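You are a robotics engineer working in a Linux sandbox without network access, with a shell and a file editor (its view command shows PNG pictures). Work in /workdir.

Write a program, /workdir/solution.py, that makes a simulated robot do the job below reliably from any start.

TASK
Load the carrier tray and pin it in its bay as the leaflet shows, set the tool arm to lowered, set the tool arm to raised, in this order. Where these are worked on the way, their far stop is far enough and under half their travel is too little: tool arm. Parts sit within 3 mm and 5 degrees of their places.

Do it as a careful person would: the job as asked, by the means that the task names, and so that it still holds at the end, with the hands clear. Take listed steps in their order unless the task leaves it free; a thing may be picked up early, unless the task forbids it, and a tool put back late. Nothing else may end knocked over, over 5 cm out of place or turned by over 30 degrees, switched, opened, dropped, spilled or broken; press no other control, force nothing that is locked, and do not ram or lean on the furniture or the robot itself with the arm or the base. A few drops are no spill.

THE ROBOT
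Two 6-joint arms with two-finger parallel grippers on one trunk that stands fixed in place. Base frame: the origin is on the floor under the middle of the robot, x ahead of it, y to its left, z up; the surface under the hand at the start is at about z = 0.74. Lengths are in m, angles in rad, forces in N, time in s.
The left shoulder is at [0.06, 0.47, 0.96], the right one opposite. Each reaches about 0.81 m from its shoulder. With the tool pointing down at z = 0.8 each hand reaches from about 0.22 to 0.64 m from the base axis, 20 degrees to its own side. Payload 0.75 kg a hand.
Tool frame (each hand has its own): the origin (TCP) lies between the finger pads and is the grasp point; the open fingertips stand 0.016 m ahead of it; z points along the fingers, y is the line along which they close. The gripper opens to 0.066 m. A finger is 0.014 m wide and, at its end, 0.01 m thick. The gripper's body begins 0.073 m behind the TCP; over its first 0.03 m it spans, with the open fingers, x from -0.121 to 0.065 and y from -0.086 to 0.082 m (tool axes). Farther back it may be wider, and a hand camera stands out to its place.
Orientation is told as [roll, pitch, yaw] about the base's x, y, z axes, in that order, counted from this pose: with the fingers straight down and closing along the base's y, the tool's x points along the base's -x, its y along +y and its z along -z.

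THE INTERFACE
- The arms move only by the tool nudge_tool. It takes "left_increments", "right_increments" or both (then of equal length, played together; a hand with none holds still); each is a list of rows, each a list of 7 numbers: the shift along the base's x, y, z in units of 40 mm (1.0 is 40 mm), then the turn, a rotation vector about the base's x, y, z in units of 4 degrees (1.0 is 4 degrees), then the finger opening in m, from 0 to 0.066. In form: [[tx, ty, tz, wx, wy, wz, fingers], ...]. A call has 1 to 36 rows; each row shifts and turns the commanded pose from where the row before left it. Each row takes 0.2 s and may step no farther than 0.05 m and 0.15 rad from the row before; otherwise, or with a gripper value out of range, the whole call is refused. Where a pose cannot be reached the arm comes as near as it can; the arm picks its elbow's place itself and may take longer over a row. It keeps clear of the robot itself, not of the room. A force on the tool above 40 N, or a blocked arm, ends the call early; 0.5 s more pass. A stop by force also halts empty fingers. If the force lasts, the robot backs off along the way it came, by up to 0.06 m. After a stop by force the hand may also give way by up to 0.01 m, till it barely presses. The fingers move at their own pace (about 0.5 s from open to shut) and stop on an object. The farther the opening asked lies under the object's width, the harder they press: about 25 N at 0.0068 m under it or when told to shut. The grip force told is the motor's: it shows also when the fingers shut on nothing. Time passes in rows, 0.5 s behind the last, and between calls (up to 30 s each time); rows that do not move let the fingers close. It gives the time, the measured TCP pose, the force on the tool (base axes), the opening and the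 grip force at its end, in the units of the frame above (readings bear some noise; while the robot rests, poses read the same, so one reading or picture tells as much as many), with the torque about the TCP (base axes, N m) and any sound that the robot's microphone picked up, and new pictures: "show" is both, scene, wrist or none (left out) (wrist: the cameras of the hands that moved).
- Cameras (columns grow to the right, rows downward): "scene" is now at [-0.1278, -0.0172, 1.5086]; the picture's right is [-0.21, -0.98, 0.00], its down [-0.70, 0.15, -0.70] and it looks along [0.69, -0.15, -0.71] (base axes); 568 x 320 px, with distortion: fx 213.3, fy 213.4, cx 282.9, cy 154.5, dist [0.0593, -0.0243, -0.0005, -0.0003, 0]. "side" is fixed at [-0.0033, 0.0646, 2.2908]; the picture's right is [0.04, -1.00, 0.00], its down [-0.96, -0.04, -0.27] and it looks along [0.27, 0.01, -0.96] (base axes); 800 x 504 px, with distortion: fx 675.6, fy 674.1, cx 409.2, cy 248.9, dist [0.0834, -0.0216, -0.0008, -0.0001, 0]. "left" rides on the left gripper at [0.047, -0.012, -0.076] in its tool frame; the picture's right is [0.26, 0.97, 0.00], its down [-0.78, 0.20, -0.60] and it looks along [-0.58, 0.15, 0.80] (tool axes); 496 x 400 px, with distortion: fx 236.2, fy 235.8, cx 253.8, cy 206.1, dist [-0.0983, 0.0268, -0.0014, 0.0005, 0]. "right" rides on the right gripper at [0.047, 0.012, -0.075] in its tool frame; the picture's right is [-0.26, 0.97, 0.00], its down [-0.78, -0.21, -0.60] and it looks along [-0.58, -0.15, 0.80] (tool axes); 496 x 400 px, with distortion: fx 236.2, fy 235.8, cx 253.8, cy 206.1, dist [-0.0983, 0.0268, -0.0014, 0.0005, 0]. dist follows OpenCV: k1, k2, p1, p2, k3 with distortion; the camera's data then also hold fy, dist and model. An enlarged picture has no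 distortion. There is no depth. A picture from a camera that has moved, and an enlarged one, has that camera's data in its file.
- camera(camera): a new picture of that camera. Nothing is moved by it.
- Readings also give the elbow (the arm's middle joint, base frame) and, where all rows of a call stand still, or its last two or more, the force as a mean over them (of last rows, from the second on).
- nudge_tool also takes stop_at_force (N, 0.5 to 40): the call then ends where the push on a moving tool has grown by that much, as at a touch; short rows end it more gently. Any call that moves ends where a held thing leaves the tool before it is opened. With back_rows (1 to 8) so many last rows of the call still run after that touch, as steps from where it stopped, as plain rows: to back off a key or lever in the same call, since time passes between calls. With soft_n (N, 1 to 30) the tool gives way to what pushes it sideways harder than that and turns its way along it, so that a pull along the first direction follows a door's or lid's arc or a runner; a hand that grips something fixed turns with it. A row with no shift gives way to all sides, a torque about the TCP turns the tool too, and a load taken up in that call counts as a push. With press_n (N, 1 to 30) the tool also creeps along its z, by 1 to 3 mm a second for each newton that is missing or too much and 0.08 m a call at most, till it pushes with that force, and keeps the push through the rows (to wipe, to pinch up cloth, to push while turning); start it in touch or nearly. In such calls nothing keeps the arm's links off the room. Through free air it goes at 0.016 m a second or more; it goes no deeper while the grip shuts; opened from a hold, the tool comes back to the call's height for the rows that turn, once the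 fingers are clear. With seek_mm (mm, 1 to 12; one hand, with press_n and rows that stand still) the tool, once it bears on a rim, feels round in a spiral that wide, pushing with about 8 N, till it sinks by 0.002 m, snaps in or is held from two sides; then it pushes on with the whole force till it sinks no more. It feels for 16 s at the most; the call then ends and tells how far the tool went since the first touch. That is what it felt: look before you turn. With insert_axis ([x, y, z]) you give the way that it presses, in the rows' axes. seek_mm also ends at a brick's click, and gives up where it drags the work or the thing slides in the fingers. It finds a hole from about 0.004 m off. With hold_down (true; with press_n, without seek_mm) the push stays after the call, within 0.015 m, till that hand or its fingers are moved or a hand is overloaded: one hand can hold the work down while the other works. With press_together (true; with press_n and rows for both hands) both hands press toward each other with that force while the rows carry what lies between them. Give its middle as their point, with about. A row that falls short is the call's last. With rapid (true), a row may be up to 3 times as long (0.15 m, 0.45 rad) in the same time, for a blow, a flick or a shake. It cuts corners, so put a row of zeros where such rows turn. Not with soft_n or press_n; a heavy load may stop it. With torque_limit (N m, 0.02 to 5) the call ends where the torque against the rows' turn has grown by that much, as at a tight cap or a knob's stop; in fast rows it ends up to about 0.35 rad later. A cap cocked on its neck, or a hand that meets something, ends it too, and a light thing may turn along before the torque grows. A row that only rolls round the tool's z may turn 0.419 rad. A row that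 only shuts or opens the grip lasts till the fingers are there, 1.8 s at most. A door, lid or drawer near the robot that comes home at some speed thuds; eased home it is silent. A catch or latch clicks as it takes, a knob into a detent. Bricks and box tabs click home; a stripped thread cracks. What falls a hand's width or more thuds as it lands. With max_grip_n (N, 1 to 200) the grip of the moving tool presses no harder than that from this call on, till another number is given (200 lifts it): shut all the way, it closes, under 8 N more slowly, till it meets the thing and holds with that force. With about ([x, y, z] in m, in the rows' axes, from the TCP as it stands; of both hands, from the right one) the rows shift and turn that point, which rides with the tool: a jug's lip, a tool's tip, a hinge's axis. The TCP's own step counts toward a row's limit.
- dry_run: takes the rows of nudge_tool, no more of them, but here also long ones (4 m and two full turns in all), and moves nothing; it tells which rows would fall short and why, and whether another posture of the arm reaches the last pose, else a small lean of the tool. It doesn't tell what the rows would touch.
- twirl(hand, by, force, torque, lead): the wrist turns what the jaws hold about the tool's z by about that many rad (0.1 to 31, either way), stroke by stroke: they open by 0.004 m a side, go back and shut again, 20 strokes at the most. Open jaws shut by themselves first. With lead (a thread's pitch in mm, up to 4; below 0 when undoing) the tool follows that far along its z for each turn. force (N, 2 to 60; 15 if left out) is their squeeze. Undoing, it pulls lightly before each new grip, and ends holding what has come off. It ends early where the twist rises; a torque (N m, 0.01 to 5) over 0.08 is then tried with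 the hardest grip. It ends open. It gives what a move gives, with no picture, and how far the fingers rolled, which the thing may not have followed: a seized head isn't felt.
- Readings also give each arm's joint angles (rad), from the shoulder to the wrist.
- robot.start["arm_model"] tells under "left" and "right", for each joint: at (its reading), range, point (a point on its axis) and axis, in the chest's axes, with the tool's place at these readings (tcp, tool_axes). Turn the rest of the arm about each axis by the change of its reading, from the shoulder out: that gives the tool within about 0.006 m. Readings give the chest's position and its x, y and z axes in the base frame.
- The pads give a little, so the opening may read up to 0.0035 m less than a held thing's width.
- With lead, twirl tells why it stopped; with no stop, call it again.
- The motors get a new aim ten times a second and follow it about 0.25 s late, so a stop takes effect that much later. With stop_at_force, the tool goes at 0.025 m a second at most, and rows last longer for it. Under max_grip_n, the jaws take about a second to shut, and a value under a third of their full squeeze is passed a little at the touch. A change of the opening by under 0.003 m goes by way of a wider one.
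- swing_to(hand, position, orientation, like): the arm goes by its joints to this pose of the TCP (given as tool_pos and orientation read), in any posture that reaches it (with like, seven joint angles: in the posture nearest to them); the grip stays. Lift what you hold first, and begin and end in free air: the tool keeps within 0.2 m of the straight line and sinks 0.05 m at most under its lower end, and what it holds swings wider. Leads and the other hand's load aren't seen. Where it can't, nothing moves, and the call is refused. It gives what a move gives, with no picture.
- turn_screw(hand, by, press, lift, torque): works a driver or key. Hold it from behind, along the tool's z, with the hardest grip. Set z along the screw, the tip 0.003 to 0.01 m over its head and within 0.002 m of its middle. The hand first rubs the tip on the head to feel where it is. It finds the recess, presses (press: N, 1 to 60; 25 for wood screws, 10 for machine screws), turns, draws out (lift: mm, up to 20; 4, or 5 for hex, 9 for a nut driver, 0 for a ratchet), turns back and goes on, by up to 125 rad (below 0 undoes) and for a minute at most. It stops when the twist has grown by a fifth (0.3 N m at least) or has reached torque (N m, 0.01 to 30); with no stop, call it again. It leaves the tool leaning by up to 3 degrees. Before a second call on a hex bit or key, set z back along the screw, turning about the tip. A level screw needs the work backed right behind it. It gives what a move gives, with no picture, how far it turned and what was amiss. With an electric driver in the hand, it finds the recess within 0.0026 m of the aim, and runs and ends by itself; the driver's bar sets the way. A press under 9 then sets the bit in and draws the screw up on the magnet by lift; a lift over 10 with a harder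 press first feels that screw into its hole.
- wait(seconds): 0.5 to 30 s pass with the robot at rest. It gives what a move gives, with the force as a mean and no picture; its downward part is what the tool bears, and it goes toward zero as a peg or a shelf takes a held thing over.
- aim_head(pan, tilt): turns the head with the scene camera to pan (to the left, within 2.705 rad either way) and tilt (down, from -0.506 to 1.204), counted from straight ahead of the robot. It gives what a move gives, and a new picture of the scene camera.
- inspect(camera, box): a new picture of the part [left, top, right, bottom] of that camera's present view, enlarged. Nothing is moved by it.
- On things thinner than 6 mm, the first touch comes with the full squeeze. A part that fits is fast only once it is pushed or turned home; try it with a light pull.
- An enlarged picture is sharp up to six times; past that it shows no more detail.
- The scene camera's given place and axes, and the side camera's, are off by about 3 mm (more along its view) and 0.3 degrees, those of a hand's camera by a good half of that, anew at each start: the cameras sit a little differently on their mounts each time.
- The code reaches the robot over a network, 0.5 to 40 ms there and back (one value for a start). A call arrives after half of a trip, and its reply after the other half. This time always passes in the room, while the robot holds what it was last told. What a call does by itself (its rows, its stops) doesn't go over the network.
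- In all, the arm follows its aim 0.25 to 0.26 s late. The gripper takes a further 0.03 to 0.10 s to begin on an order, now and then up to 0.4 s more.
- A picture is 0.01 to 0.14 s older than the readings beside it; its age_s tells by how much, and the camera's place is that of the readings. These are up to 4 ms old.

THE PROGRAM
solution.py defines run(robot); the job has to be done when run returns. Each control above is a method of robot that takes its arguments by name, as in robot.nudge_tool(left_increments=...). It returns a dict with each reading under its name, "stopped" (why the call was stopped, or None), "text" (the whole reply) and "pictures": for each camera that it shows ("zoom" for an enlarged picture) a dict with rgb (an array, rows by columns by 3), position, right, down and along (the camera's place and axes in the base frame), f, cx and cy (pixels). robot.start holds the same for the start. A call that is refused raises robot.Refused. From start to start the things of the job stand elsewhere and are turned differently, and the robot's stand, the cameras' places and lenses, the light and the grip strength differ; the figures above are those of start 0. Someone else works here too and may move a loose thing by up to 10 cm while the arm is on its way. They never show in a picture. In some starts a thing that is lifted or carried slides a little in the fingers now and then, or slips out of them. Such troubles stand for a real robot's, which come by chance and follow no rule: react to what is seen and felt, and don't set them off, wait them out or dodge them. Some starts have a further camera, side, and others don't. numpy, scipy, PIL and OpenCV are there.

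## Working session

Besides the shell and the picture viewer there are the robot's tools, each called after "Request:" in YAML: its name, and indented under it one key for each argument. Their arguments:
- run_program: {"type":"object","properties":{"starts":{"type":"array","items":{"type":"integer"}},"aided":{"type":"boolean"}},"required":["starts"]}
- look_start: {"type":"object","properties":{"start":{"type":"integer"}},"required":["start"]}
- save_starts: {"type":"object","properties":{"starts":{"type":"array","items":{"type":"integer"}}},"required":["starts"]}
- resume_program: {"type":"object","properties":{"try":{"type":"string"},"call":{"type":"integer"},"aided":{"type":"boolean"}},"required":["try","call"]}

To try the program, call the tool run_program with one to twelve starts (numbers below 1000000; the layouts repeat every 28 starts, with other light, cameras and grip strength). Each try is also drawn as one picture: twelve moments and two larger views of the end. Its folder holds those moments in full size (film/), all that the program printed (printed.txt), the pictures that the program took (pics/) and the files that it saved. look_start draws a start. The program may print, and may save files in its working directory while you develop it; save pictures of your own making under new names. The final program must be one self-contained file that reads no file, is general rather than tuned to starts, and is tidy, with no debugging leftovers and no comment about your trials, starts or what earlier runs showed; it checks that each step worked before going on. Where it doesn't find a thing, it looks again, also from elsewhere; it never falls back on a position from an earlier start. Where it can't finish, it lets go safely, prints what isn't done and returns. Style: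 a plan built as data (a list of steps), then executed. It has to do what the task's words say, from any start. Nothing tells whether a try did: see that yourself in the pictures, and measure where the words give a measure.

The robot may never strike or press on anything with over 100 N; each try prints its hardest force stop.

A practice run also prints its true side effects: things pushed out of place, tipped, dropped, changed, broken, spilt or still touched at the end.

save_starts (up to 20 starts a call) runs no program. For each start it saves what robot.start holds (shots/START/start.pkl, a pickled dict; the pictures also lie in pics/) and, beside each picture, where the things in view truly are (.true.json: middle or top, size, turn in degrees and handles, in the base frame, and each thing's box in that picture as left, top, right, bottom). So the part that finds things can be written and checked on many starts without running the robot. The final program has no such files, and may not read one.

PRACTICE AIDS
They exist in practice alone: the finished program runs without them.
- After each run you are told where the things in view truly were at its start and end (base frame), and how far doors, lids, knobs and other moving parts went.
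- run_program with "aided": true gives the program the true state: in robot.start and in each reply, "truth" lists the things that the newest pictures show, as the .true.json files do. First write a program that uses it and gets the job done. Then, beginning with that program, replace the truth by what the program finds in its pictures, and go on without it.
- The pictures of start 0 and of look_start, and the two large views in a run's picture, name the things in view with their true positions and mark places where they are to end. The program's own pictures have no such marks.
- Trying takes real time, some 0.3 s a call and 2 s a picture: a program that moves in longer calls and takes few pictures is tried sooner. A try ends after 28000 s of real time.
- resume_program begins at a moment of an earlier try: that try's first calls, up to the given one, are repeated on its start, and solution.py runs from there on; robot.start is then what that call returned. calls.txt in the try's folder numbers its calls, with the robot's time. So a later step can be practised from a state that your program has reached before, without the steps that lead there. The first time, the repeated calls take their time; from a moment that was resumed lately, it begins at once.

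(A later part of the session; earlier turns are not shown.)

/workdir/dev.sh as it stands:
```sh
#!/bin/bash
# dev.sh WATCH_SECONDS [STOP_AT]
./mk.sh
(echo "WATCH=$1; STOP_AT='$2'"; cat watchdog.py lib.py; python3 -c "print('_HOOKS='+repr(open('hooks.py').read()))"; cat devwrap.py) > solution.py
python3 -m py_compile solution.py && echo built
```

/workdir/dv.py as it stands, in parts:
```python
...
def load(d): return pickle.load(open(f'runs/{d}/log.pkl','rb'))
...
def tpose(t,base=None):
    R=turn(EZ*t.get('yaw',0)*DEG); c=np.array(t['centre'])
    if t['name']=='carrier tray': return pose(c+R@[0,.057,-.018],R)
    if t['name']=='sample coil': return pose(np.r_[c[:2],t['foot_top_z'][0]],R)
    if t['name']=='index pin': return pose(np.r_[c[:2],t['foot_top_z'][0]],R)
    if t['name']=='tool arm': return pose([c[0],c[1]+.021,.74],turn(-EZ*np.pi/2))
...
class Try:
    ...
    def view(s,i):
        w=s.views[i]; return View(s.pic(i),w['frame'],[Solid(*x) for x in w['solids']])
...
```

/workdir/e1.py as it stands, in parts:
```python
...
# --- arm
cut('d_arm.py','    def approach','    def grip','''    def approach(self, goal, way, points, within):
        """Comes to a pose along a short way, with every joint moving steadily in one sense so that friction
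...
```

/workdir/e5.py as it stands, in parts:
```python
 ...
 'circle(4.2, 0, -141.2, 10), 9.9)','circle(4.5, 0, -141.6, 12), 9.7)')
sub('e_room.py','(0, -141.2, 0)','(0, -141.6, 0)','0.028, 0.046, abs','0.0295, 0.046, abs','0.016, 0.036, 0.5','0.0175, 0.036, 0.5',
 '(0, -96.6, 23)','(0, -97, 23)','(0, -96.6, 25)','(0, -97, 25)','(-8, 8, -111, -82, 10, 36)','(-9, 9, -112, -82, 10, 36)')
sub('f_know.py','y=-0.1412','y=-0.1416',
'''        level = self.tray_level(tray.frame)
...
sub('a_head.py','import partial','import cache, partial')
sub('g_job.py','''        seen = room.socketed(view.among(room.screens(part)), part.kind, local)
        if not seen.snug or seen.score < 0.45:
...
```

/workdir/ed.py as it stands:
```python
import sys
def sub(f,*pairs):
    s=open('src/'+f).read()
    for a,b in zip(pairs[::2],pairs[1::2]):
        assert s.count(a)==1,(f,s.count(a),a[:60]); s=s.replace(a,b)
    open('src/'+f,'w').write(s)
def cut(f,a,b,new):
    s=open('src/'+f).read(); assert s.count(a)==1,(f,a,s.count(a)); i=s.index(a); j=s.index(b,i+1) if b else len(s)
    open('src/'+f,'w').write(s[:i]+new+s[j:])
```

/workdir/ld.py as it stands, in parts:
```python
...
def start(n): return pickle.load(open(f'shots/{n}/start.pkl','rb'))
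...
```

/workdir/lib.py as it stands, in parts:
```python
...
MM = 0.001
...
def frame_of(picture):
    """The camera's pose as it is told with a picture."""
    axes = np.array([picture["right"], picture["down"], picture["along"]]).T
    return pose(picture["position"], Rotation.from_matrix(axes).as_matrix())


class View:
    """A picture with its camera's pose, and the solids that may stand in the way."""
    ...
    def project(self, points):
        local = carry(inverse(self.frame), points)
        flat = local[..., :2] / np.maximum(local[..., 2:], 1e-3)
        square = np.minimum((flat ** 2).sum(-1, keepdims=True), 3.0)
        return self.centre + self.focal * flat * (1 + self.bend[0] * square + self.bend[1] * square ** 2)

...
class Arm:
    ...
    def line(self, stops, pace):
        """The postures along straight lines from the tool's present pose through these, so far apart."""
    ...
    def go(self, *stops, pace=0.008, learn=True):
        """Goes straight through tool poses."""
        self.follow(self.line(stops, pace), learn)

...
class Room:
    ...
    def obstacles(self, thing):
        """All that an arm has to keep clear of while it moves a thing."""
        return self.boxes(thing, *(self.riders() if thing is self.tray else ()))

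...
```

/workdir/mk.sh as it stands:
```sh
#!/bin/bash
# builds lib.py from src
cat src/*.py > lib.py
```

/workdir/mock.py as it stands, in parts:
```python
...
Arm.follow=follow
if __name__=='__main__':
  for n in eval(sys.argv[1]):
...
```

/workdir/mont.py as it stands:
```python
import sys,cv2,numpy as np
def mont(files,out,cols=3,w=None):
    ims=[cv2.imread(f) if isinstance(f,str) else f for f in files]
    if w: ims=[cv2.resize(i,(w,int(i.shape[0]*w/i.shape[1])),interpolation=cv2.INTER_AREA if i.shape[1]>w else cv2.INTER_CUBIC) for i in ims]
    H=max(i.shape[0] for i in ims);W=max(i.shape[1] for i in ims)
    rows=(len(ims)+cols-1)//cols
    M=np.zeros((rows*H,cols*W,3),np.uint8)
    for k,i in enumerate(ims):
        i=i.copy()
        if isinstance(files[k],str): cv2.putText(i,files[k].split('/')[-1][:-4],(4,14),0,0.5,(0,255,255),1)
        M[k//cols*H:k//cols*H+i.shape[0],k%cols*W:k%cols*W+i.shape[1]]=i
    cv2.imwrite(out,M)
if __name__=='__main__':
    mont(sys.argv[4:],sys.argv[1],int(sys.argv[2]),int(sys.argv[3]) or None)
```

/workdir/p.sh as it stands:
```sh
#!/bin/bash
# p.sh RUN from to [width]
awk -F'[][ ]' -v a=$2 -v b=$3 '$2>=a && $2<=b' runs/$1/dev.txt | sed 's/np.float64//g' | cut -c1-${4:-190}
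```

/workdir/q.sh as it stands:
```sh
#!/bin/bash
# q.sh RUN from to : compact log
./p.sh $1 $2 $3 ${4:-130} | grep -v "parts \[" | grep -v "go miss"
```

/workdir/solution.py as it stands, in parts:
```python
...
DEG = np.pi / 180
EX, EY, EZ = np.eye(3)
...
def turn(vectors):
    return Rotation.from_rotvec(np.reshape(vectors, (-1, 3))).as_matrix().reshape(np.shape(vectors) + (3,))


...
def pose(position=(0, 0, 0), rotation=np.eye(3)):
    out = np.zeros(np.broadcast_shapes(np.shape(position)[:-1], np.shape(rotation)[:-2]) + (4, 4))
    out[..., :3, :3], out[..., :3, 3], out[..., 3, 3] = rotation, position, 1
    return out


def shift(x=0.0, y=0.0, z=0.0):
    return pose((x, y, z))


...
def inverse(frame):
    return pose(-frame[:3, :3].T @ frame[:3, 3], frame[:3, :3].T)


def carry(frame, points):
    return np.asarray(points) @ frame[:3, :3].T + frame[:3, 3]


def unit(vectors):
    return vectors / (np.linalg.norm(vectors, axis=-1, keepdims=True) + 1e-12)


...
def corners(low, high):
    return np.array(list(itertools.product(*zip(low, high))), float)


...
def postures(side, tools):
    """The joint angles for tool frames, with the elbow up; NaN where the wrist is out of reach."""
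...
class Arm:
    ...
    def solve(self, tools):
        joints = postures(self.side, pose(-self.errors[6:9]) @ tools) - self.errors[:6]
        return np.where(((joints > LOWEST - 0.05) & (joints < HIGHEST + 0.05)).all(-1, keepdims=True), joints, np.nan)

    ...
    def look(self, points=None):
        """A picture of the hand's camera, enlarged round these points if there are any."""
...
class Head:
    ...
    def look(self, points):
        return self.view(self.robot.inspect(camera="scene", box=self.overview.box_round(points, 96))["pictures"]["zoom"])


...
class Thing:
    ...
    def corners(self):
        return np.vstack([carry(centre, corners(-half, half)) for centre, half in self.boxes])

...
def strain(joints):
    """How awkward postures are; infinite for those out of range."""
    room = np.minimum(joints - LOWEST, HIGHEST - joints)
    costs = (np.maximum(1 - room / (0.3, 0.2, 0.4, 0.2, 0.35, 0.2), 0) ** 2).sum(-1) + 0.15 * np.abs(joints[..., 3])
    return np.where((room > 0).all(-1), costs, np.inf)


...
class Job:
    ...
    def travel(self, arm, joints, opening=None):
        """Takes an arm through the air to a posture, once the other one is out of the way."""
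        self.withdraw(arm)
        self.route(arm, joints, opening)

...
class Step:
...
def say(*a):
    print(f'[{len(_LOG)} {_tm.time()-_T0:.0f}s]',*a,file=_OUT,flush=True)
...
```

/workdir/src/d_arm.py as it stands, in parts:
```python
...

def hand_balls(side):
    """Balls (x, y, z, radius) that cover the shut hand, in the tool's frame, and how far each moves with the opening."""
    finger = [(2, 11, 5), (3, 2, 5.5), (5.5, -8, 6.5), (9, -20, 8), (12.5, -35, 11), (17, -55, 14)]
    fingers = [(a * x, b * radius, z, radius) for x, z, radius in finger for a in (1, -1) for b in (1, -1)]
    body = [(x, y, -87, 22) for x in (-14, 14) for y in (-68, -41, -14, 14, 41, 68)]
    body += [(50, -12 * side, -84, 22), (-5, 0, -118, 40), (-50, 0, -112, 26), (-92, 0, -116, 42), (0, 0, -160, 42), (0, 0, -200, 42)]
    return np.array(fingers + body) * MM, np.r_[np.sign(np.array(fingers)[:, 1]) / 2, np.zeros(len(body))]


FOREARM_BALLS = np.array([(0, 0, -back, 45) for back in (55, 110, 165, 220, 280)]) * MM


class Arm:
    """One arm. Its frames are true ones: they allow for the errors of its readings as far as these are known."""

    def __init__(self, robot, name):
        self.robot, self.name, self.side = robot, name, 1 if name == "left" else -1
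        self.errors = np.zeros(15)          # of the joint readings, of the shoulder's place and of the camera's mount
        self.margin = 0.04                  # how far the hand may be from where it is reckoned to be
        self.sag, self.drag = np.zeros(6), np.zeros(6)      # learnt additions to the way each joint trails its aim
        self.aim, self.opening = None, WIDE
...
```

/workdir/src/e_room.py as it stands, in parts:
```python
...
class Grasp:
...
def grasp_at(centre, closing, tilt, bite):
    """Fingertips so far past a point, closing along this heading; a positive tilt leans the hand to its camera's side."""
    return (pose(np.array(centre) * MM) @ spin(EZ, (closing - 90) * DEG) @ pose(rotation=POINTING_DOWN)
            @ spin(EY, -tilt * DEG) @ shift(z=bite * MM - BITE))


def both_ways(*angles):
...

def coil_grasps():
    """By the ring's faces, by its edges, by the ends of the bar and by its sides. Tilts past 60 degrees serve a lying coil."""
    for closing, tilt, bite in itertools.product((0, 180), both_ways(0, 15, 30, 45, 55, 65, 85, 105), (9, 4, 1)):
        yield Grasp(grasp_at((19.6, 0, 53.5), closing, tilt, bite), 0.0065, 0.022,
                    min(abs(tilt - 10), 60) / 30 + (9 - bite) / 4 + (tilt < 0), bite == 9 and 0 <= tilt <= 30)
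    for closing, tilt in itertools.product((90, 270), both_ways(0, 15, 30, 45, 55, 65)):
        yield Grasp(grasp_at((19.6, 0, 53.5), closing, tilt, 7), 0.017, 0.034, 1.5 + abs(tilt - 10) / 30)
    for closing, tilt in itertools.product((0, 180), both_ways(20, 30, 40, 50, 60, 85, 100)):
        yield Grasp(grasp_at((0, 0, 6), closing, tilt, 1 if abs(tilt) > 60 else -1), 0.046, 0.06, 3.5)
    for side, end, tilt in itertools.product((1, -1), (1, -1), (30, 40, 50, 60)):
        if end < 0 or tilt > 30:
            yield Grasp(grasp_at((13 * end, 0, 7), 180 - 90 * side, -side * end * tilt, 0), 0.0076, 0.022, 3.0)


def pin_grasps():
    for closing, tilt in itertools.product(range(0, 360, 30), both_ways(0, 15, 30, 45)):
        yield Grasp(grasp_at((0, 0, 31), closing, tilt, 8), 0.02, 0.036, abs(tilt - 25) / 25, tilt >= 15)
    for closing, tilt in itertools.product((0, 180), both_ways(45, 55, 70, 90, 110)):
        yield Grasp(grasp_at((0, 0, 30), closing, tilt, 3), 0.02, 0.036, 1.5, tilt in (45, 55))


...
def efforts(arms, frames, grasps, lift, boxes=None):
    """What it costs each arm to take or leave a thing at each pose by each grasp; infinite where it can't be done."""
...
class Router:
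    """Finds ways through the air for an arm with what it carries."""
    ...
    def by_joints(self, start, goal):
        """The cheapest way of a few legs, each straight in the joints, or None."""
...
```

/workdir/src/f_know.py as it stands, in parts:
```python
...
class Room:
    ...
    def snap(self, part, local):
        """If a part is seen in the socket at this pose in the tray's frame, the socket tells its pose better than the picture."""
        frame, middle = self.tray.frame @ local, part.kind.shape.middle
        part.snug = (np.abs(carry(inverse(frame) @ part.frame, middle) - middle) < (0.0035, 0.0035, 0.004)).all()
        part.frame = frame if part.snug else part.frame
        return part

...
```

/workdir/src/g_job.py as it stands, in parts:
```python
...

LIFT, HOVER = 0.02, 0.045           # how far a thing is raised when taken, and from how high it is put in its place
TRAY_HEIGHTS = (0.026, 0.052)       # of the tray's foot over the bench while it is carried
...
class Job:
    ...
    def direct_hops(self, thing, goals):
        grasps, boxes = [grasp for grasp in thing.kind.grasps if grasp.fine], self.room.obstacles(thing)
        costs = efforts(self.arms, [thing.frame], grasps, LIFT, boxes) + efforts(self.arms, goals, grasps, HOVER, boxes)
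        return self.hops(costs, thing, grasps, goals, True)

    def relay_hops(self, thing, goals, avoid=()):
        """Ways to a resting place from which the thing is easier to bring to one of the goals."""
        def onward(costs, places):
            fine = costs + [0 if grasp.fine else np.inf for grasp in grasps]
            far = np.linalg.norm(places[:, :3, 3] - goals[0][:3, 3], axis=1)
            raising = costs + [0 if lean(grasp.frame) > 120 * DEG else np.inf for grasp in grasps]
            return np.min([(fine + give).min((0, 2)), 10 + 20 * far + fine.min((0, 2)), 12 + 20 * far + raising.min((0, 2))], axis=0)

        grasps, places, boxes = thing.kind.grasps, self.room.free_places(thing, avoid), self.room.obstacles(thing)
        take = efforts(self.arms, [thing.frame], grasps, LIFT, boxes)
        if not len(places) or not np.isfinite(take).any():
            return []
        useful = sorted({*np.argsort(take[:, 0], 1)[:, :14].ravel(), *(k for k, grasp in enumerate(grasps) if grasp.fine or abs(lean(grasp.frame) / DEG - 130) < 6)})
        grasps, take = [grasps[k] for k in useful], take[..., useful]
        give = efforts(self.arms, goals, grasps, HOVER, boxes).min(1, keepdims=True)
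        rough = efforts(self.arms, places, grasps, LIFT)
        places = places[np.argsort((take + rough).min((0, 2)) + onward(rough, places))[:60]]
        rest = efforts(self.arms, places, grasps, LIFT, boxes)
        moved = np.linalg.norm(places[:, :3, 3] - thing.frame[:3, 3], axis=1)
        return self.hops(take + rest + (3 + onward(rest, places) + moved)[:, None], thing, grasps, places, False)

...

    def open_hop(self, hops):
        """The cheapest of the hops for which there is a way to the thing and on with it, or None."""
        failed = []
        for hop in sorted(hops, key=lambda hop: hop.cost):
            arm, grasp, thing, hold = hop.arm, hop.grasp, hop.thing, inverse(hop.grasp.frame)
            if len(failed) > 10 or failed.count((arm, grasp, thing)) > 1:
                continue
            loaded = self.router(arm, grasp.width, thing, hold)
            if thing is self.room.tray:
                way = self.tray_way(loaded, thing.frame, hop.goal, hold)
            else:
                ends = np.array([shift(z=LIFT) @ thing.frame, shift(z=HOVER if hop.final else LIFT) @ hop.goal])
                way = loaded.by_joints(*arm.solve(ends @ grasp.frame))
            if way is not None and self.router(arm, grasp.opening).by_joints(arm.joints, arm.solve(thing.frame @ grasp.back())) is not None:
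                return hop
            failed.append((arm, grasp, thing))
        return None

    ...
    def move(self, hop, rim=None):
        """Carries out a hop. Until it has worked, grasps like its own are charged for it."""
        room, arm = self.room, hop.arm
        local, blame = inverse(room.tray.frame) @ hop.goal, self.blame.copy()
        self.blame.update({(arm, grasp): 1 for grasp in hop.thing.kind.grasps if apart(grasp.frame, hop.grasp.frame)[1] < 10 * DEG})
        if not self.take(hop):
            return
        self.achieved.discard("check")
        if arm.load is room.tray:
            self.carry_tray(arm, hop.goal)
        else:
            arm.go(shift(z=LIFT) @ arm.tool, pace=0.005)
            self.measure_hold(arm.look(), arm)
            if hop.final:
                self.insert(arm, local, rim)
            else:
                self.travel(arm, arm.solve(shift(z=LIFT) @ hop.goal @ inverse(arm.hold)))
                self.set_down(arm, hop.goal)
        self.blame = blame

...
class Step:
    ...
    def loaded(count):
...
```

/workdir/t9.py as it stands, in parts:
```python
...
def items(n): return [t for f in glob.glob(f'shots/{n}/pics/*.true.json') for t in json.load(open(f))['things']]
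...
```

View /workdir/pics/m.png

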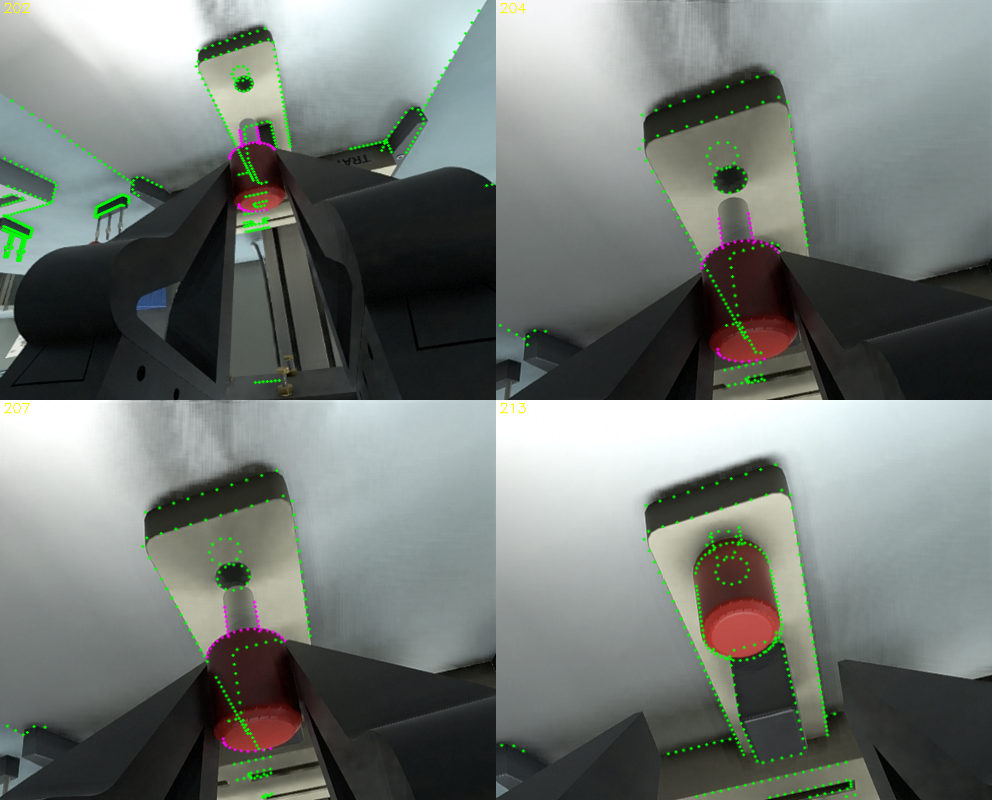

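```bash
cd /workdir && python3 - <<'E'
from ed import *
sub('f_know.py',"part.snug = (np.abs(carry(inverse(frame) @ part.frame, middle) - middle) < (0.0035, 0.0035, 0.004)).all()","part.snug = bool((np.abs(carry(inverse(frame) @ part.frame, middle) - middle) < (0.0035, 0.0035, 0.004)).all())")
E
cat > exp2.py <<'E'

_plan2=plan
def _exp(job):
    room=job.room; arm=job.arms[0]; eye=room.head.told[:3,3]
    mid=np.array([.27,.10,1.08]); s=unit(mid-eye); z=unit(np.cross(s,EZ))
    z=z*np.sign(-z[1]); z=turn(s*.35)@z
    for roll,op in ((0,.022),(180,.022),(90,.022),(-90,.022),(-90,.066),(0,.066)):
        R=np.c_[np.cross(s,z),s,z]@turn(EZ*roll*DEG)
        T=pose(mid,R)@shift(z=.09); q=arm.solve(T)
        say(roll,q)
        if np.isnan(q).any(): continue
        try: job.travel(arm,q,op)
        except Trouble as e: say(e); continue
        room.head.look(carry(arm.tool,corners((-.08,-.08,-.2),(.06,.06,.0))))
        room.head.look(carry(arm.tool,corners((-.02,-.02,-.06),(.02,.02,.02))))
    raise _Stop
def plan(job):
    steps=_plan2(job); k=[s.name for s in steps].index('calibrate the right arm')
    return steps[:k]+[Step('exp',partial(_exp,job),lambda:False)]
E
./dev.sh 600 && cat exp2.py >> solution.py && python3 - <<'E'
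from dv import *
eye=np.array([-0.1278, -0.0172, 1.5086])
mid=np.array([.27,.10,1.08]); s=unit(mid-eye); z=unit(np.cross(s,EZ)); z=z*np.sign(-z[1]); z=turn(s*.35)@z
print(z)
for roll in (0,180,90,-90):
    R=np.c_[np.cross(s,z),s,z]@turn(EZ*roll*DEG); T=pose(mid,R)@shift(z=.09); q=postures(1,T); print(roll,q,strain(q))
E
```

```text
built
[ 0.03 -0.97 -0.24]
0 [ 0.91  0.05  2.04  1.88  0.65 -1.3 ] 0.28229482458772476
180 [0.91 0.05 2.04 1.88 0.65 1.85] 0.28229482458772476
90 [ 0.91  0.05  2.04  1.88  0.65 -2.87] 0.5157668696582988
-90 [0.91 0.05 2.04 1.88 0.65 0.27] 0.28229482458772476
```

Request:
run_program:
  starts: [0]
  aided: true

```text
start 0: the program ran to its end; ended at 125 s after 48 calls; force stops 0; side effects: none; picture: runs/021_start0/film.png
truly, at the start (base frame, m): carrier tray middle [0.461, 0.252, 0.758], turned 53.0 degrees; sample coil middle [0.231, -0.066, 0.773], turned -58.0 degrees; sample coil middle [0.468, -0.073, 0.783], turned -144.0 degrees; sample coil middle [0.447, -0.013, 0.783], turned -119.0 degrees; sample coil middle [0.353, 0.065, 0.783], turned -164.0 degrees; sample coil middle [0.35, -0.423, 0.773], turned -104.0 degrees; sample coil middle [0.36, -0.013, 0.783], turned 82.0 degrees; index pin middle [0.282, 0.123, 0.76], turned -147.0 degrees; tool arm middle [0.505, -0.021, 0.981], slid to 0.0 (shut 0.0, open 0.08); fourth feeler middle [0.483, 0.041, 0.913], slid to -0.0 (shut 0.0, open 0.007)
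truly, at the end (base frame, m): carrier tray middle [0.461, 0.252, 0.758], turned 53.0 degrees; sample coil middle [0.231, -0.066, 0.773], turned -58.0 degrees; sample coil middle [0.468, -0.073, 0.783], turned -144.0 degrees; sample coil middle [0.447, -0.013, 0.783], turned -119.0 degrees; sample coil middle [0.353, 0.065, 0.783], turned -164.0 degrees; sample coil middle [0.35, -0.423, 0.773], turned -104.0 degrees; sample coil middle [0.36, -0.013, 0.783], turned 82.0 degrees; index pin middle [0.282, 0.123, 0.76], turned -147.0 degrees; tool arm middle [0.505, -0.021, 0.981], slid to 0.0 (shut 0.0, open 0.08); fifth feeler middle [0.483, -0.02, 0.913], slid to -0.0 (shut 0.0, open 0.007); fourth feeler middle [0.483, 0.041, 0.913], slid to -0.0 (shut 0.0, open 0.007); sixth feeler middle [0.483, -0.081, 0.913], slid to -0.0 (shut 0.0, open 0.007)
truly, parts that move: tool arm slides from 0 (shut) to 80 (open) mm: 0 at the start, 0 to 0 on the way, 0 at the end; fourth feeler slides from 0 (shut) to 7 (open) mm: -0 at the start, -0 to -0 on the way, -0 at the end; fifth feeler slides from 0 (shut) to 7 (open) mm: -0 at the start, -0 to -0 on the way, -0 at the end; sixth feeler slides from 0 (shut) to 7 (open) mm: -0 at the start, -0 to -0 on the way, -0 at the end; first feeler slides from 0 (shut) to 7 (open) mm: -0 at the start, -0 to -0 on the way, -0 at the end
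calls 49 real 84 cpu 14
```

```bash
cd /workdir && cat > t50.py <<'E'
from dv import *
import sys
T=Try('021_start0'); ids=[i for i,v in T.views.items() if v['eye']=='scene'][-12:]
def rect(i,axis,off,lo,hi,s=3):
    # resample the picture on the plane (tool axis = off); returns image with mm grid
    v=T.view(i); tool=T.views[i]['arms'][0]['tool']
    a,z=np.meshgrid(np.arange(lo[0],hi[0],1/s),np.arange(lo[1],hi[1],1/s))
    P=np.zeros(a.shape+(3,)); P[...,1-axis]=a; P[...,axis]=off; P[...,2]=z
    px=v.project(carry(tool,P*MM)).astype(np.float32)
    im=cv2.remap((255*(v.rgb[...,::-1]/255.)**.5).astype(np.uint8),px,None,cv2.INTER_CUBIC); ov=im.copy()
    for x in range(int(np.ceil(lo[0]/20)*20),hi[0],20):
        cv2.line(ov,(int((x-lo[0])*s),0),(int((x-lo[0])*s),9999),(0,255,255),1); cv2.putText(im,str(x),(int((x-lo[0])*s)+1,10),0,.33,(0,0,255),1)
    for x in range(int(np.ceil(lo[1]/20)*20),hi[1],20):
        cv2.line(ov,(0,int((x-lo[1])*s)),(9999,int((x-lo[1])*s)),(0,255,255),1); cv2.putText(im,str(x),(0,int((x-lo[1])*s)-2),0,.33,(0,0,255),1)
    print(i,'eye in tool',carry(inverse(tool),v.frame[:3,3])*1e3)
    return cv2.addWeighted(im,.75,ov,.25,0)
if __name__=='__main__':
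    print(ids)
    cv2.imwrite('pics/m.png',np.hstack([rect(ids[k],1,0,(-130,-250),(90,30),2.6) for k in (0,2)]))
E
rm -f pics/m.png; python3 t50.py
```

```text
[31, 32, 34, 35, 38, 39, 41, 42, 44, 45, 47, 48]
31 eye in tool [  -8.91 -599.62  -94.58]
34 eye in tool [  5.32 595.07 -93.6 ]
```

View /workdir/pics/m.png

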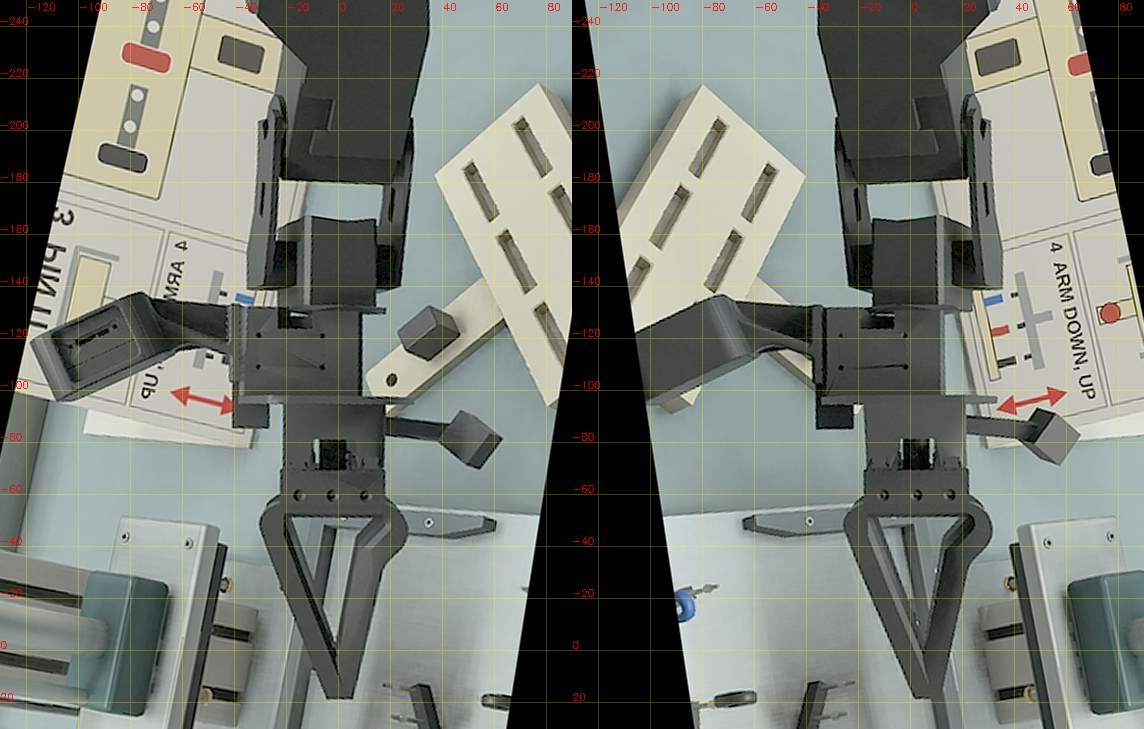

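```bash
cd /workdir && rm -f pics/m.png; python3 - <<'E'
from t50 import *
cv2.imwrite('pics/m.png',np.hstack([rect(ids[k],0,0,(-95,-250),(95,30),2.4) for k in (4,6,8)]))
E
```

```text
38 eye in tool [-596.83    3.04  -89.9 ]
41 eye in tool [597.8    2.43 -91.76]
44 eye in tool [595.42  -1.03 -92.53]
```

View /workdir/pics/m.png

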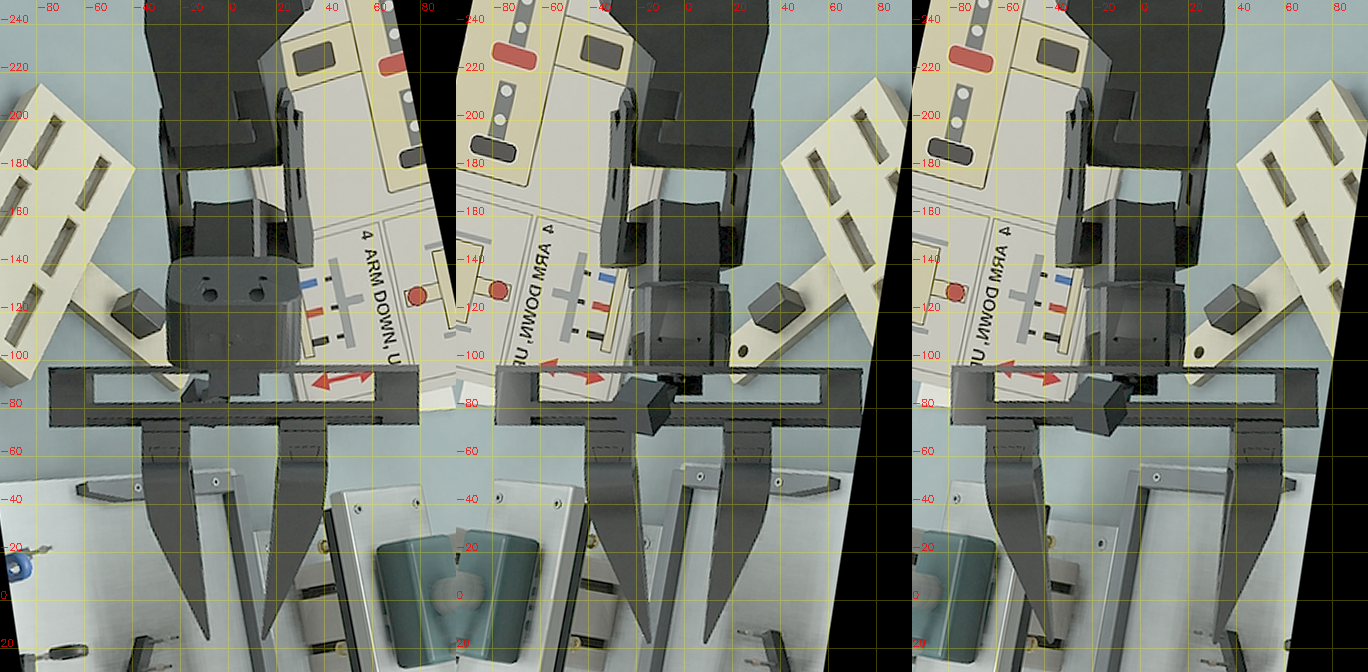

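```bash
cd /workdir && cat t38.py; cat t21.py | head -40; ./q.sh 020_start9 100 200 200 | tail -12; python3 - <<'E'
from dv import *
LAY=pickle.load(open('layouts.pkl','rb'))
for n in range(28):
    T=LAY[n]['things']; B=tpose([t for t in T if t['name']=='tool arm'][0])
    out=[]
    for t in T:
        if t['name'] in('sample coil','index pin'):
            p=carry(inverse(B),t['centre'])*1e3
            if t['tilt']>30 or (abs(p[0])<140 and p[1]>-60): out.append(f"{t['name'][-3:]}({p[0]:.0f},{p[1]:.0f}) {t['yaw']+90:.0f}{' LY' if t['tilt']>30 else ''}")
    print(n,B[:2,3].round(3),*out)
E
```

```text
from mock import *
names=['bench','stand','trunk','sh','sh','col','house','house2','ram','back','bin','plate','gl','gr','gb','foot','holder','rack','leaf','handle','head','board','top']+['feel']*6+['knob','body','tongue']
def tw(g,c,a): return replace(g,frame=pose(np.array(c)*MM)@spin(EZ,a*DEG)@pose(-np.array(c)*MM)@g.frame)
T5=range(-75,76,5)
fam={}
fam['face']=[(Grasp(grasp_at((19.6,0,53.5),c,t,b),.0065,.02,0),(t,b)) for c in (0,180) for t in T5 for b in (11,8,4,1)]
fam['faceTw']=[(tw(g,(19.6,0,0),a),k+(a,)) for g,k in fam['face'] for a in (-20,20)]
fam['edge']=[(Grasp(grasp_at((19.6,0,z),c,t,b),.017,.03,0),(t,b,z)) for c in (90,270) for t in T5 for b in (9,6,3) for z in (50,54,57)]
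fam['ends']=[(Grasp(grasp_at((0,0,6.5),c,t,b),.046,.058,0),(t,b)) for c in (0,180) for t in T5 for b in (2,0,-1) if abs(t)>=20]
fam['endsTw']=[(tw(replace(g,opening=.064),(0,0,0),a),k+(a,)) for g,k in fam['ends'] for a in (-30,-15,15,30)]
fam['sides']=[(Grasp(grasp_at((x*e,0,7),180-90*s,-s*e*t,0),.0076,.02,0),(-s*e*t,x*e)) for s in (1,-1) for e in (1,-1) for t in range(30,65,5) for x in (15,)]
fam['sidesTw']=[(tw(replace(g,opening=.03),(k[1],0,0),a),k+(a,)) for g,k in fam['sides'] for a in (-40,-20,20,40)]
fam['post']=[(Grasp(grasp_at((-19.6,0,31),c,t,4),.005,.018,0),(c,t)) for c in range(0,360,20) for t in T5 if abs(t)>=30 and grasp_at((0,0,0),c,t,0)[0,2]>-.2]
for n in eval(sys.argv[1]):
  rb,J=setup(n,np.random.default_rng(n)); R=J.room; P=R.parts; R.parts=[]; boxes=R.boxes()
  for p in P:
    e=efforts(R.arms,[p.frame],p.kind.grasps,LIFT,boxes)
    if e.min()>3.2 and p.kind is not PIN and lean(p.frame)<.3:
        l=inverse(R.bay.frame)@p.frame; print(n,'bayx %.2f'%R.bay.frame[0,3],'at',(l[:2,3]*1e3).round(),round(heading(l)/DEG),'best %.1f'%e.min())
        for name,G in fam.items():
          o=[]
          for a in R.arms:
            T=np.array([[p.frame@g.frame,p.frame@g.back(.5),p.frame@g.back(),shift(z=.006)@p.frame@g.frame] for g,k in G]); q=a.solve(T); ok=np.isfinite(strain(q)).all(1)
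            if not ok.any(): continue
            c,r=a.balls(q[ok],np.array([[g.opening] for g,k in G])[ok]); 
            c2=c.copy(); d=np.array([clearance([b],c,r+np.where((np.arange(len(r))>=5)&(np.arange(len(r))<17),-.004,0)) for b in boxes]).min(-1)
            for j,k in enumerate(np.flatnonzero(ok)): o.append((round(d[:,j].min()*1e3),names[d[:,j].argmin()],a.name[0],G[k][1]))
          if o and max(o)[0]>-3: print('    ',name,*max(o))
from mock import *
names=['bench','stand','trunk','sh','sh','col','house','house2','ram','back','bin','plate','gl','gr','gb','foot','holder','rack','leaf','handle','head','feel','top','knob','body','tongue']
for n in range(28):
  rb,J=setup(n,np.random.default_rng(n)); R=J.room; P=R.parts; R.parts=[]; boxes=R.boxes()
  for p in P:
    e=efforts(R.arms,[p.frame],p.kind.grasps,LIFT,boxes)
    if e.min()>4:
        l=inverse(R.bay.frame)@p.frame; print(n,p.kind.name[-4:],'bayx',R.bay.frame[:2,3],'at',(l[:3,3]*1e3).round(),'ring',(carry(l,p.kind.marks[0])*1e3).round(),round(heading(l)/DEG),round(lean(l)/DEG),'best %.1f'%e.min(),end=' ')
        o=[]
        for a in R.arms:
          for g in p.kind.grasps:
            T=p.frame@g.frame; q=a.solve(np.array([T,p.frame@g.back(),shift(z=LIFT)@T]))
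            if np.isfinite(strain(q)).all():
                c,r=a.balls(q,g.opening); d=np.array([clearance([b],c,r) for b in boxes]); i,k=np.unravel_index(d.argmin(),d.shape); o.append((round(d.min()*1e3),names[i],k,a.name[0],round(180-lean(T)/DEG)))
        print(len(o),sorted(o)[::-1][:2])
[144 463s]   tray [554.1 47.7 750.0|-0.0 -0.0 -90.0] in bay [1.3 -0.9 10.0|0.0 0.0 -0.1]
[148 467s] STEP pin the tray 6
[148 467s] TROUBLE there is no way to get at the pin
[148 467s] STEP survey the bench 6
[150 472s]   tray [554.1 47.7 750.0|-0.0 -0.0 -90.0] in bay [1.3 -0.9 10.0|0.0 0.0 -0.1]
[154 476s] STEP pin the tray 5
[154 476s] TROUBLE there is no way to get at the pin
[154 476s] STEP survey the bench 6
[156 482s]   tray [554.1 47.7 750.0|-0.0 -0.0 -90.0] in bay [1.3 -0.9 10.0|0.0 0.0 -0.1]
[160 485s] STEP pin the tray 4
[160 486s] TROUBLE there is no way to get at the pin
[160 486s] END
0 [0.51 0.  ] oil(73,-37) -54 oil(13,-58) -29
1 [ 0.51 -0.1 ]
2 [ 0.56 -0.05] oil(153,-114) 210 LY oil(21,24) 55
3 [0.51 0.  ] oil(25,29) 36
4 [0.56 0.05]
5 [0.51 0.  ]
6 [0.56 0.05] oil(-31,-11) 254
7 [0.51 0.  ] oil(-6,-36) -61 oil(169,-48) 228 LY
8 [0.51 0.  ] oil(10,-57) -53 oil(-72,-33) 141 pin(-108,-100) -88 LY
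9 [0.56 0.05] oil(47,-43) 99 pin(-216,50) 72 LY
10 [0.56 0.05] oil(163,-141) 212 LY
11 [0.51 0.  ] oil(-2,5) 129
12 [ 0.51 -0.1 ]
13 [0.56 0.05] oil(17,-20) 129
14 [0.56 0.05]
15 [0.56 0.05]
16 [0.56 0.05] oil(51,-16) 202
17 [ 0.51 -0.05] oil(29,-33) 23
18 [0.51 0.  ] oil(43,32) 152
19 [0.51 0.  ] oil(24,-44) 169
20 [0.56 0.05] oil(56,-44) 209
21 [0.56 0.05] oil(16,16) 75
22 [0.56 0.05]
23 [ 0.56 -0.05] oil(91,20) -84 oil(34,-28) 166
24 [0.51 0.  ]
25 [0.56 0.05] oil(76,-46) 34
26 [0.51 0.  ] oil(-43,-55) 139
27 [0.56 0.05] oil(58,-50) 262
```

```bash
cd /workdir && python3 - <<'E'
from ed import *
cut('d_arm.py','def hand_balls(side):','class Arm:','''@cache
def hand_balls(side):
    """Balls (x, y, z, radius) that cover the shut hand, in the tool's frame, and how far each moves with the opening."""
    finger = [(2, 11.5, 4.5), (4, 2, 5.5), (7, -8, 6.5), (9, -20, 8.5), (12, -33, 11), (14, -48, 13)]
    fingers = [(a * x, b * radius, z, radius) for x, z, radius in finger for a in (1, -1) for b in (1, -1)]
    rail = [(x, y, -85, 16) for x in (-5, 5) for y in (-50, -25, 0, 25, 50)] + [(*at, 9) for at in corners((-11, -68, -80), (11, 68, -90))]
    cameras = [(52, -14 * side, -81, 14), (32, -10 * side, -85, 9), (-33, 0, -93, 13), (-55, 0, -124, 20), (-86, 0, -119, 24)]
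    cameras += [(x, y, z, 9) for x, z in ((-103, -104), (-109, -116)) for y in (-14, 14)]
    wrist = [(-12, 0, -115, 32), (0, 0, -152, 35), (0, 0, -178, 35), (0, 0, -204, 37)]
    balls = np.array(fingers + rail + cameras + wrist) * MM
    return balls, np.sign(balls[:, 1]) / 2 * (np.arange(len(balls)) < len(fingers))


FOREARM_BALLS = np.array([(0, 0, -40, 40), (0, 0, -75, 40), *((0, 0, -back, 45) for back in (120, 170, 220, 280))]) * MM


''')
E
./mk.sh; sed -i 's/(np.arange(len(r))>=5)&(np.arange(len(r))<17),-.004,0/(np.arange(len(r))>=6)\&(np.arange(len(r))<18),-.004,0/' t38.py
(OMP_NUM_THREADS=1 timeout 500 python3 t38.py "range(0,14)" > a.txt &) ; OMP_NUM_THREADS=1 timeout 500 python3 t38.py "range(14,28)" > b.txt; sleep 5; cat a.txt b.txt
```

```text
2 bayx 0.56 at [21. 24.] 55 best inf
     face -2 feel r (-65, 1)
     faceTw 4 feel r (-65, 4, 20)
     ends -1 gb r (-50, 2)
     endsTw 4 feel r (-40, 2, -30)
     sidesTw 8 plate r (-45, -15, 40)
     post 7 head r (120, 65)
3 bayx 0.51 at [25. 29.] 36 best inf
     face 1 plate r (-65, 1)
     faceTw 3 handle r (-65, 1, 20)
     endsTw 8 plate r (-45, 0, -30)
     sidesTw 8 plate l (-45, -15, 40)
     post 13 board l (320, -50)
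11 bayx 0.51 at [-2.  5.] 129 best 5.3
     face 8 board l (-60, 1)
     faceTw 11 bench l (-65, 1, -20)
     edge 0 feel r (-65, 3, 54)
     endsTw 8 plate l (-45, 0, 30)
     sides -1 board r (-35, -15)
     sidesTw 9 plate r (-40, -15, -20)
     post 18 plate l (220, -50)
13 bayx 0.56 at [ 17. -20.] 129 best 3.6
     face 4 head l (75, 1)
     faceTw 18 head l (70, 1, 20)
     edge 17 plate r (75, 3, 57)
     ends 1 feel l (-35, 2)
     endsTw 9 plate l (-35, 0, 30)
     sides 9 plate r (-35, -15)
     sidesTw 9 plate r (-30, -15, -20)
     post 29 plate r (240, -45)
14 bayx 0.56 at [185.  29.] -141 best 3.6
     face 9 handle r (-35, 11)
     faceTw 32 handle r (65, 1, 20)
     ends 10 bench r (-25, -1)
     endsTw 10 bench r (-20, 0, 30)
     sidesTw 9 bench r (40, -15, -40)
     post 30 bench r (220, -30)
18 bayx 0.51 at [43. 32.] 152 best inf
     face -2 feel l (-65, 8)
     faceTw 0 plate l (-65, 4, 20)
     edge 0 feel r (-65, 9, 50)
     ends 1 gb l (-45, -1)
     endsTw 8 feel r (-45, 0, 15)
     sides 3 gr r (-50, -15)
     sidesTw 2 gb r (-50, -15, 20)
     post 9 handle r (300, -55)
```

```bash
cd /workdir && python3 - <<'E'
from ed import *
cut('e_room.py','def coil_grasps():','def pin_grasps():','''def coil_grasps():
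    """By the ring's faces or edges, by the bar's ends or sides, and by the end post. Tilts past 75 degrees serve a lying coil."""
    for closing, tilt, bite in itertools.product((0, 180), both_ways(0, 15, 30, 45, 55, 65, 75, 85, 105), (9, 4, 1)):
        yield Grasp(grasp_at((19.6, 0, 53.5), closing, tilt, bite), 0.0065, 0.022,
                    min(abs(tilt - 10), 60) / 30 + (9 - bite) / 4 + (tilt < 0), bite == 9 and 0 <= tilt <= 30)
    for closing, tilt in itertools.product((90, 270), both_ways(0, 15, 30, 45, 55, 65)):
        yield Grasp(grasp_at((19.6, 0, 53.5), closing, tilt, 7), 0.017, 0.034, 1.5 + abs(tilt - 10) / 30)
    for closing, tilt in itertools.product((0, 180), both_ways(20, 30, 40, 50, 60, 85, 100)):
        yield Grasp(grasp_at((0, 0, 6), closing, tilt, 1 if abs(tilt) > 60 else -1), 0.046, 0.06, 3.5)
    for side, end, tilt in itertools.product((1, -1), (1, -1), (30, 40, 50, 60)):
        if end < 0 or tilt > 30:
            yield Grasp(grasp_at((13 * end, 0, 7), 180 - 90 * side, -side * end * tilt, 0), 0.0076, 0.022, 3.0)
    for closing, tilt, height in itertools.product(range(0, 360, 15), both_ways(45, 50, 55, 62), (22, 31)):
        frame = grasp_at((-19.6, 0, height), closing, tilt, 5)
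        if frame[0, 2] > -0.25:
            yield Grasp(frame, 0.004, 0.018, 6.0)


''')
sub('g_job.py','LIFT, HOVER = 0.02, 0.045           # how far a thing is raised when taken, and from how high it is put in its place',
'''LIFT, LEAST_LIFT = 0.02, 0.008      # how far a thing is raised when taken
HOVER = 0.045                       # from how high it is put in its place''',
'efforts(self.arms, [thing.frame], grasps, LIFT, boxes) + efforts','efforts(self.arms, [thing.frame], grasps, LEAST_LIFT, boxes) + efforts',
'take = efforts(self.arms, [thing.frame], grasps, LIFT, boxes)','take = efforts(self.arms, [thing.frame], grasps, LEAST_LIFT, boxes)',
'''                ends = np.array([shift(z=LIFT) @ thing.frame, shift(z=HOVER if hop.final else LIFT) @ hop.goal])
                way = loaded.by_joints(*arm.solve(ends @ grasp.frame))
''','''                ends = [self.lifted(arm, thing.frame @ grasp.frame, thing), shift(z=HOVER if hop.final else LIFT) @ hop.goal @ grasp.frame]
                way = loaded.by_joints(*arm.solve(np.array(ends)))
''',
'''    def open_hop(self, hops):''','''    def lifted(self, arm, tool, thing):
        """The tool's pose once it has raised a thing, by as much as there is room for."""
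        heights = np.linspace(LEAST_LIFT, LIFT, 4)
        tools = pose(np.outer(heights, EZ)) @ tool
        gaps = np.nan_to_num(Router(arm, self.room.obstacles(thing), 0.0).gaps(arm.solve(tools)), nan=-1)
        return tools[np.argmax(np.minimum(gaps, 0.008) + 0.01 * heights)]

    def open_hop(self, hops):''',
'''            arm.go(shift(z=LIFT) @ arm.tool, pace=0.005)
            self.measure_hold''','''            arm.go(self.lifted(arm, arm.tool, arm.load), pace=0.005)
            self.measure_hold''')
E
./mk.sh; (OMP_NUM_THREADS=1 timeout 570 python3 mock.py "[2,3,18,11,10]" > a.txt &) ; OMP_NUM_THREADS=1 timeout 570 python3 mock.py "[9,8,6,21,23]" > b.txt; sleep 20; cat a.txt b.txt
```

```text
2 98s calls 237 rows 2652 gap 1 blaR>4/15 blaL0/15 redR>7/30 redL0/15 blaR>4/0 blaL0/15 bluR>5/45 bluL0/15 bluR>10/75 bluL0/15 redR>12/50 redL2/15 pinR>4/30 traL1/10 traR0/0 pinR2/30 handler 90 
3 110s calls 211 rows 2314 gap 1 blaL1/30 redR>4/15 redL0/15 redR>5/15 redL2/15 blaL>10/50 blaL0/15 bluR>5/55 bluL0/15 bluR>8/45 bluL2/15 traL0/0 traR1/10 pinL2/30 handler 90 
18 112s calls 232 rows 2548 gap 1 bluL0/15 redR>11/50 redL0/15 blaR>5/45 blaL0/15 blaR>5/15 blaL2/15 bluR>4/15 bluL0/15 redR>5/15 redL2/15 pinR>4/30 traL0/0 traL1/10 pinR2/30 handler 90 
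11 110s calls 211 rows 2320 gap 1 blaL0/15 redR>3/15 redL0/15 bluR>4/15 bluL0/15 bluL>11/45 bluL2/15 blaR>4/15 blaL0/15 redR>7/55 redL2/15 traL0/0 traL1/10 pinL2/30 handler 90 
9 88s calls 224 rows 2459 gap 4 bluL1/15 blaR>4/15 blaL0/15 redR>7/55 redL0/15 blaR>4/15 blaL0/15 bluR>5/45 bluL0/15 redR>5/15 redL2/15 traL0/0 traL0/0 pinL>12/90 pinL4/55 handler 90 
8 90s calls 155 rows 1613 gap 5 redL0/15 blaL>7/30 blaL0/15 bluL>8/45 bluL0/15 blaR>8/30 blaL2/15 bluR>7/55 bluL2/15 redR>7/15 redL2/15 clear the tray's way: there is no way to get at what lies in the tray' Not done: clear the tray's way, bring the tray to the bay, check the l 
6 72s calls 180 rows 1975 gap 1 blaL0/15 bluL0/15 blaL1/30 redL>9/55 redL2/15 redR>7/45 redL2/15 bluR>5/15 bluL2/15 traL0/0 traL0/0 pinL2/30 handler 90 
21 93s calls 212 rows 2283 gap 1 blaL0/15 bluL>10/45 bluL0/15 bluR>4/15 bluL0/15 redL>5/45 redL0/15 blaR>5/15 blaL2/15 redR>5/15 redL2/15 traL0/0 traL0/0 pinL2/30 handler 90 
23 106s calls 223 rows 2499 gap 1 bluL1/30 blaR>4/15 blaL0/15 blaR>4/15 blaL0/15 redR>9/65 redL2/15 redR>6/30 redL2/15 bluR>6/65 bluL0/15 pinR>7/45 traL1/10 traR0/0 pinR2/30 handler 90 
```

```bash
cd /workdir && cat ld.py; python3 - <<'E'
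from dv import *
import ld
LAY=pickle.load(open('layouts.pkl','rb'))
ims=[]
for n in (8,9,10,2,7):
    t=[t for t in LAY[n]['things'] if t['name'] in('sample coil','index pin') and t['tilt']>30][0]; print(n,t)
    for m in (n,n+28):
        try: S=ld.start(m)
        except Exception: continue
        for cam in ('side','scene'):
            if cam in S['pictures']:
                p=S['pictures'][cam]; v=View(p,frame_of(p)); c=v.project(np.array(t['centre'])).astype(int); r=45 if cam=='side' else 22
                ims.append(cv2.resize(p['rgb'][max(c[1]-r,0):c[1]+r,max(c[0]-r,0):c[0]+r,::-1],(300,300),interpolation=cv2.INTER_CUBIC)); cv2.putText(ims[-1],f'{m} {cam}',(3,14),0,.5,(0,255,255)); break
while len(ims)%5: ims.append(ims[0]*0)
cv2.imwrite('pics/m.png',np.vstack([np.hstack(ims[k:k+5]) for k in range(0,len(ims),5)]))
E
```

```text
import pickle,json,glob
import numpy as np
def start(n): return pickle.load(open(f'shots/{n}/start.pkl','rb'))
def truth(n):
    f=sorted(glob.glob(f'shots/{n}/pics/*.true.json'))
    return json.load(open(f[0]))['things']
8 {'name': 'index pin', 'centre': [0.405, 0.108, 0.76], 'size': [0.02, 0.02, 0.041], 'yaw': -178.0, 'tilt': 90, 'foot_top_z': [0.748, 0.772], 'box': [249, 159, 273, 171]}
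9 {'name': 'index pin', 'centre': [0.605, 0.266, 0.75], 'size': [0.02, 0.02, 0.041], 'yaw': -18.0, 'tilt': 90, 'foot_top_z': [0.736, 0.764], 'box': [282, 248, 297, 260]}
10 {'name': 'sample coil', 'centre': [0.414, -0.113, 0.747], 'size': [0.046, 0.017, 0.067], 'yaw': 122.0, 'tilt': 84, 'foot_top_z': [0.736, 0.759], 'box': [152, 128, 161, 137]}
2 {'name': 'sample coil', 'centre': [0.441, -0.203, 0.747], 'size': [0.046, 0.017, 0.067], 'yaw': 120.0, 'tilt': 95, 'foot_top_z': [0.731, 0.763], 'box': [113, 116, 137, 146]}
7 {'name': 'sample coil', 'centre': [0.457, -0.169, 0.747], 'size': [0.046, 0.017, 0.067], 'yaw': 138.0, 'tilt': 84, 'foot_top_z': [0.736, 0.759], 'box': [95, 116, 121, 139]}
```

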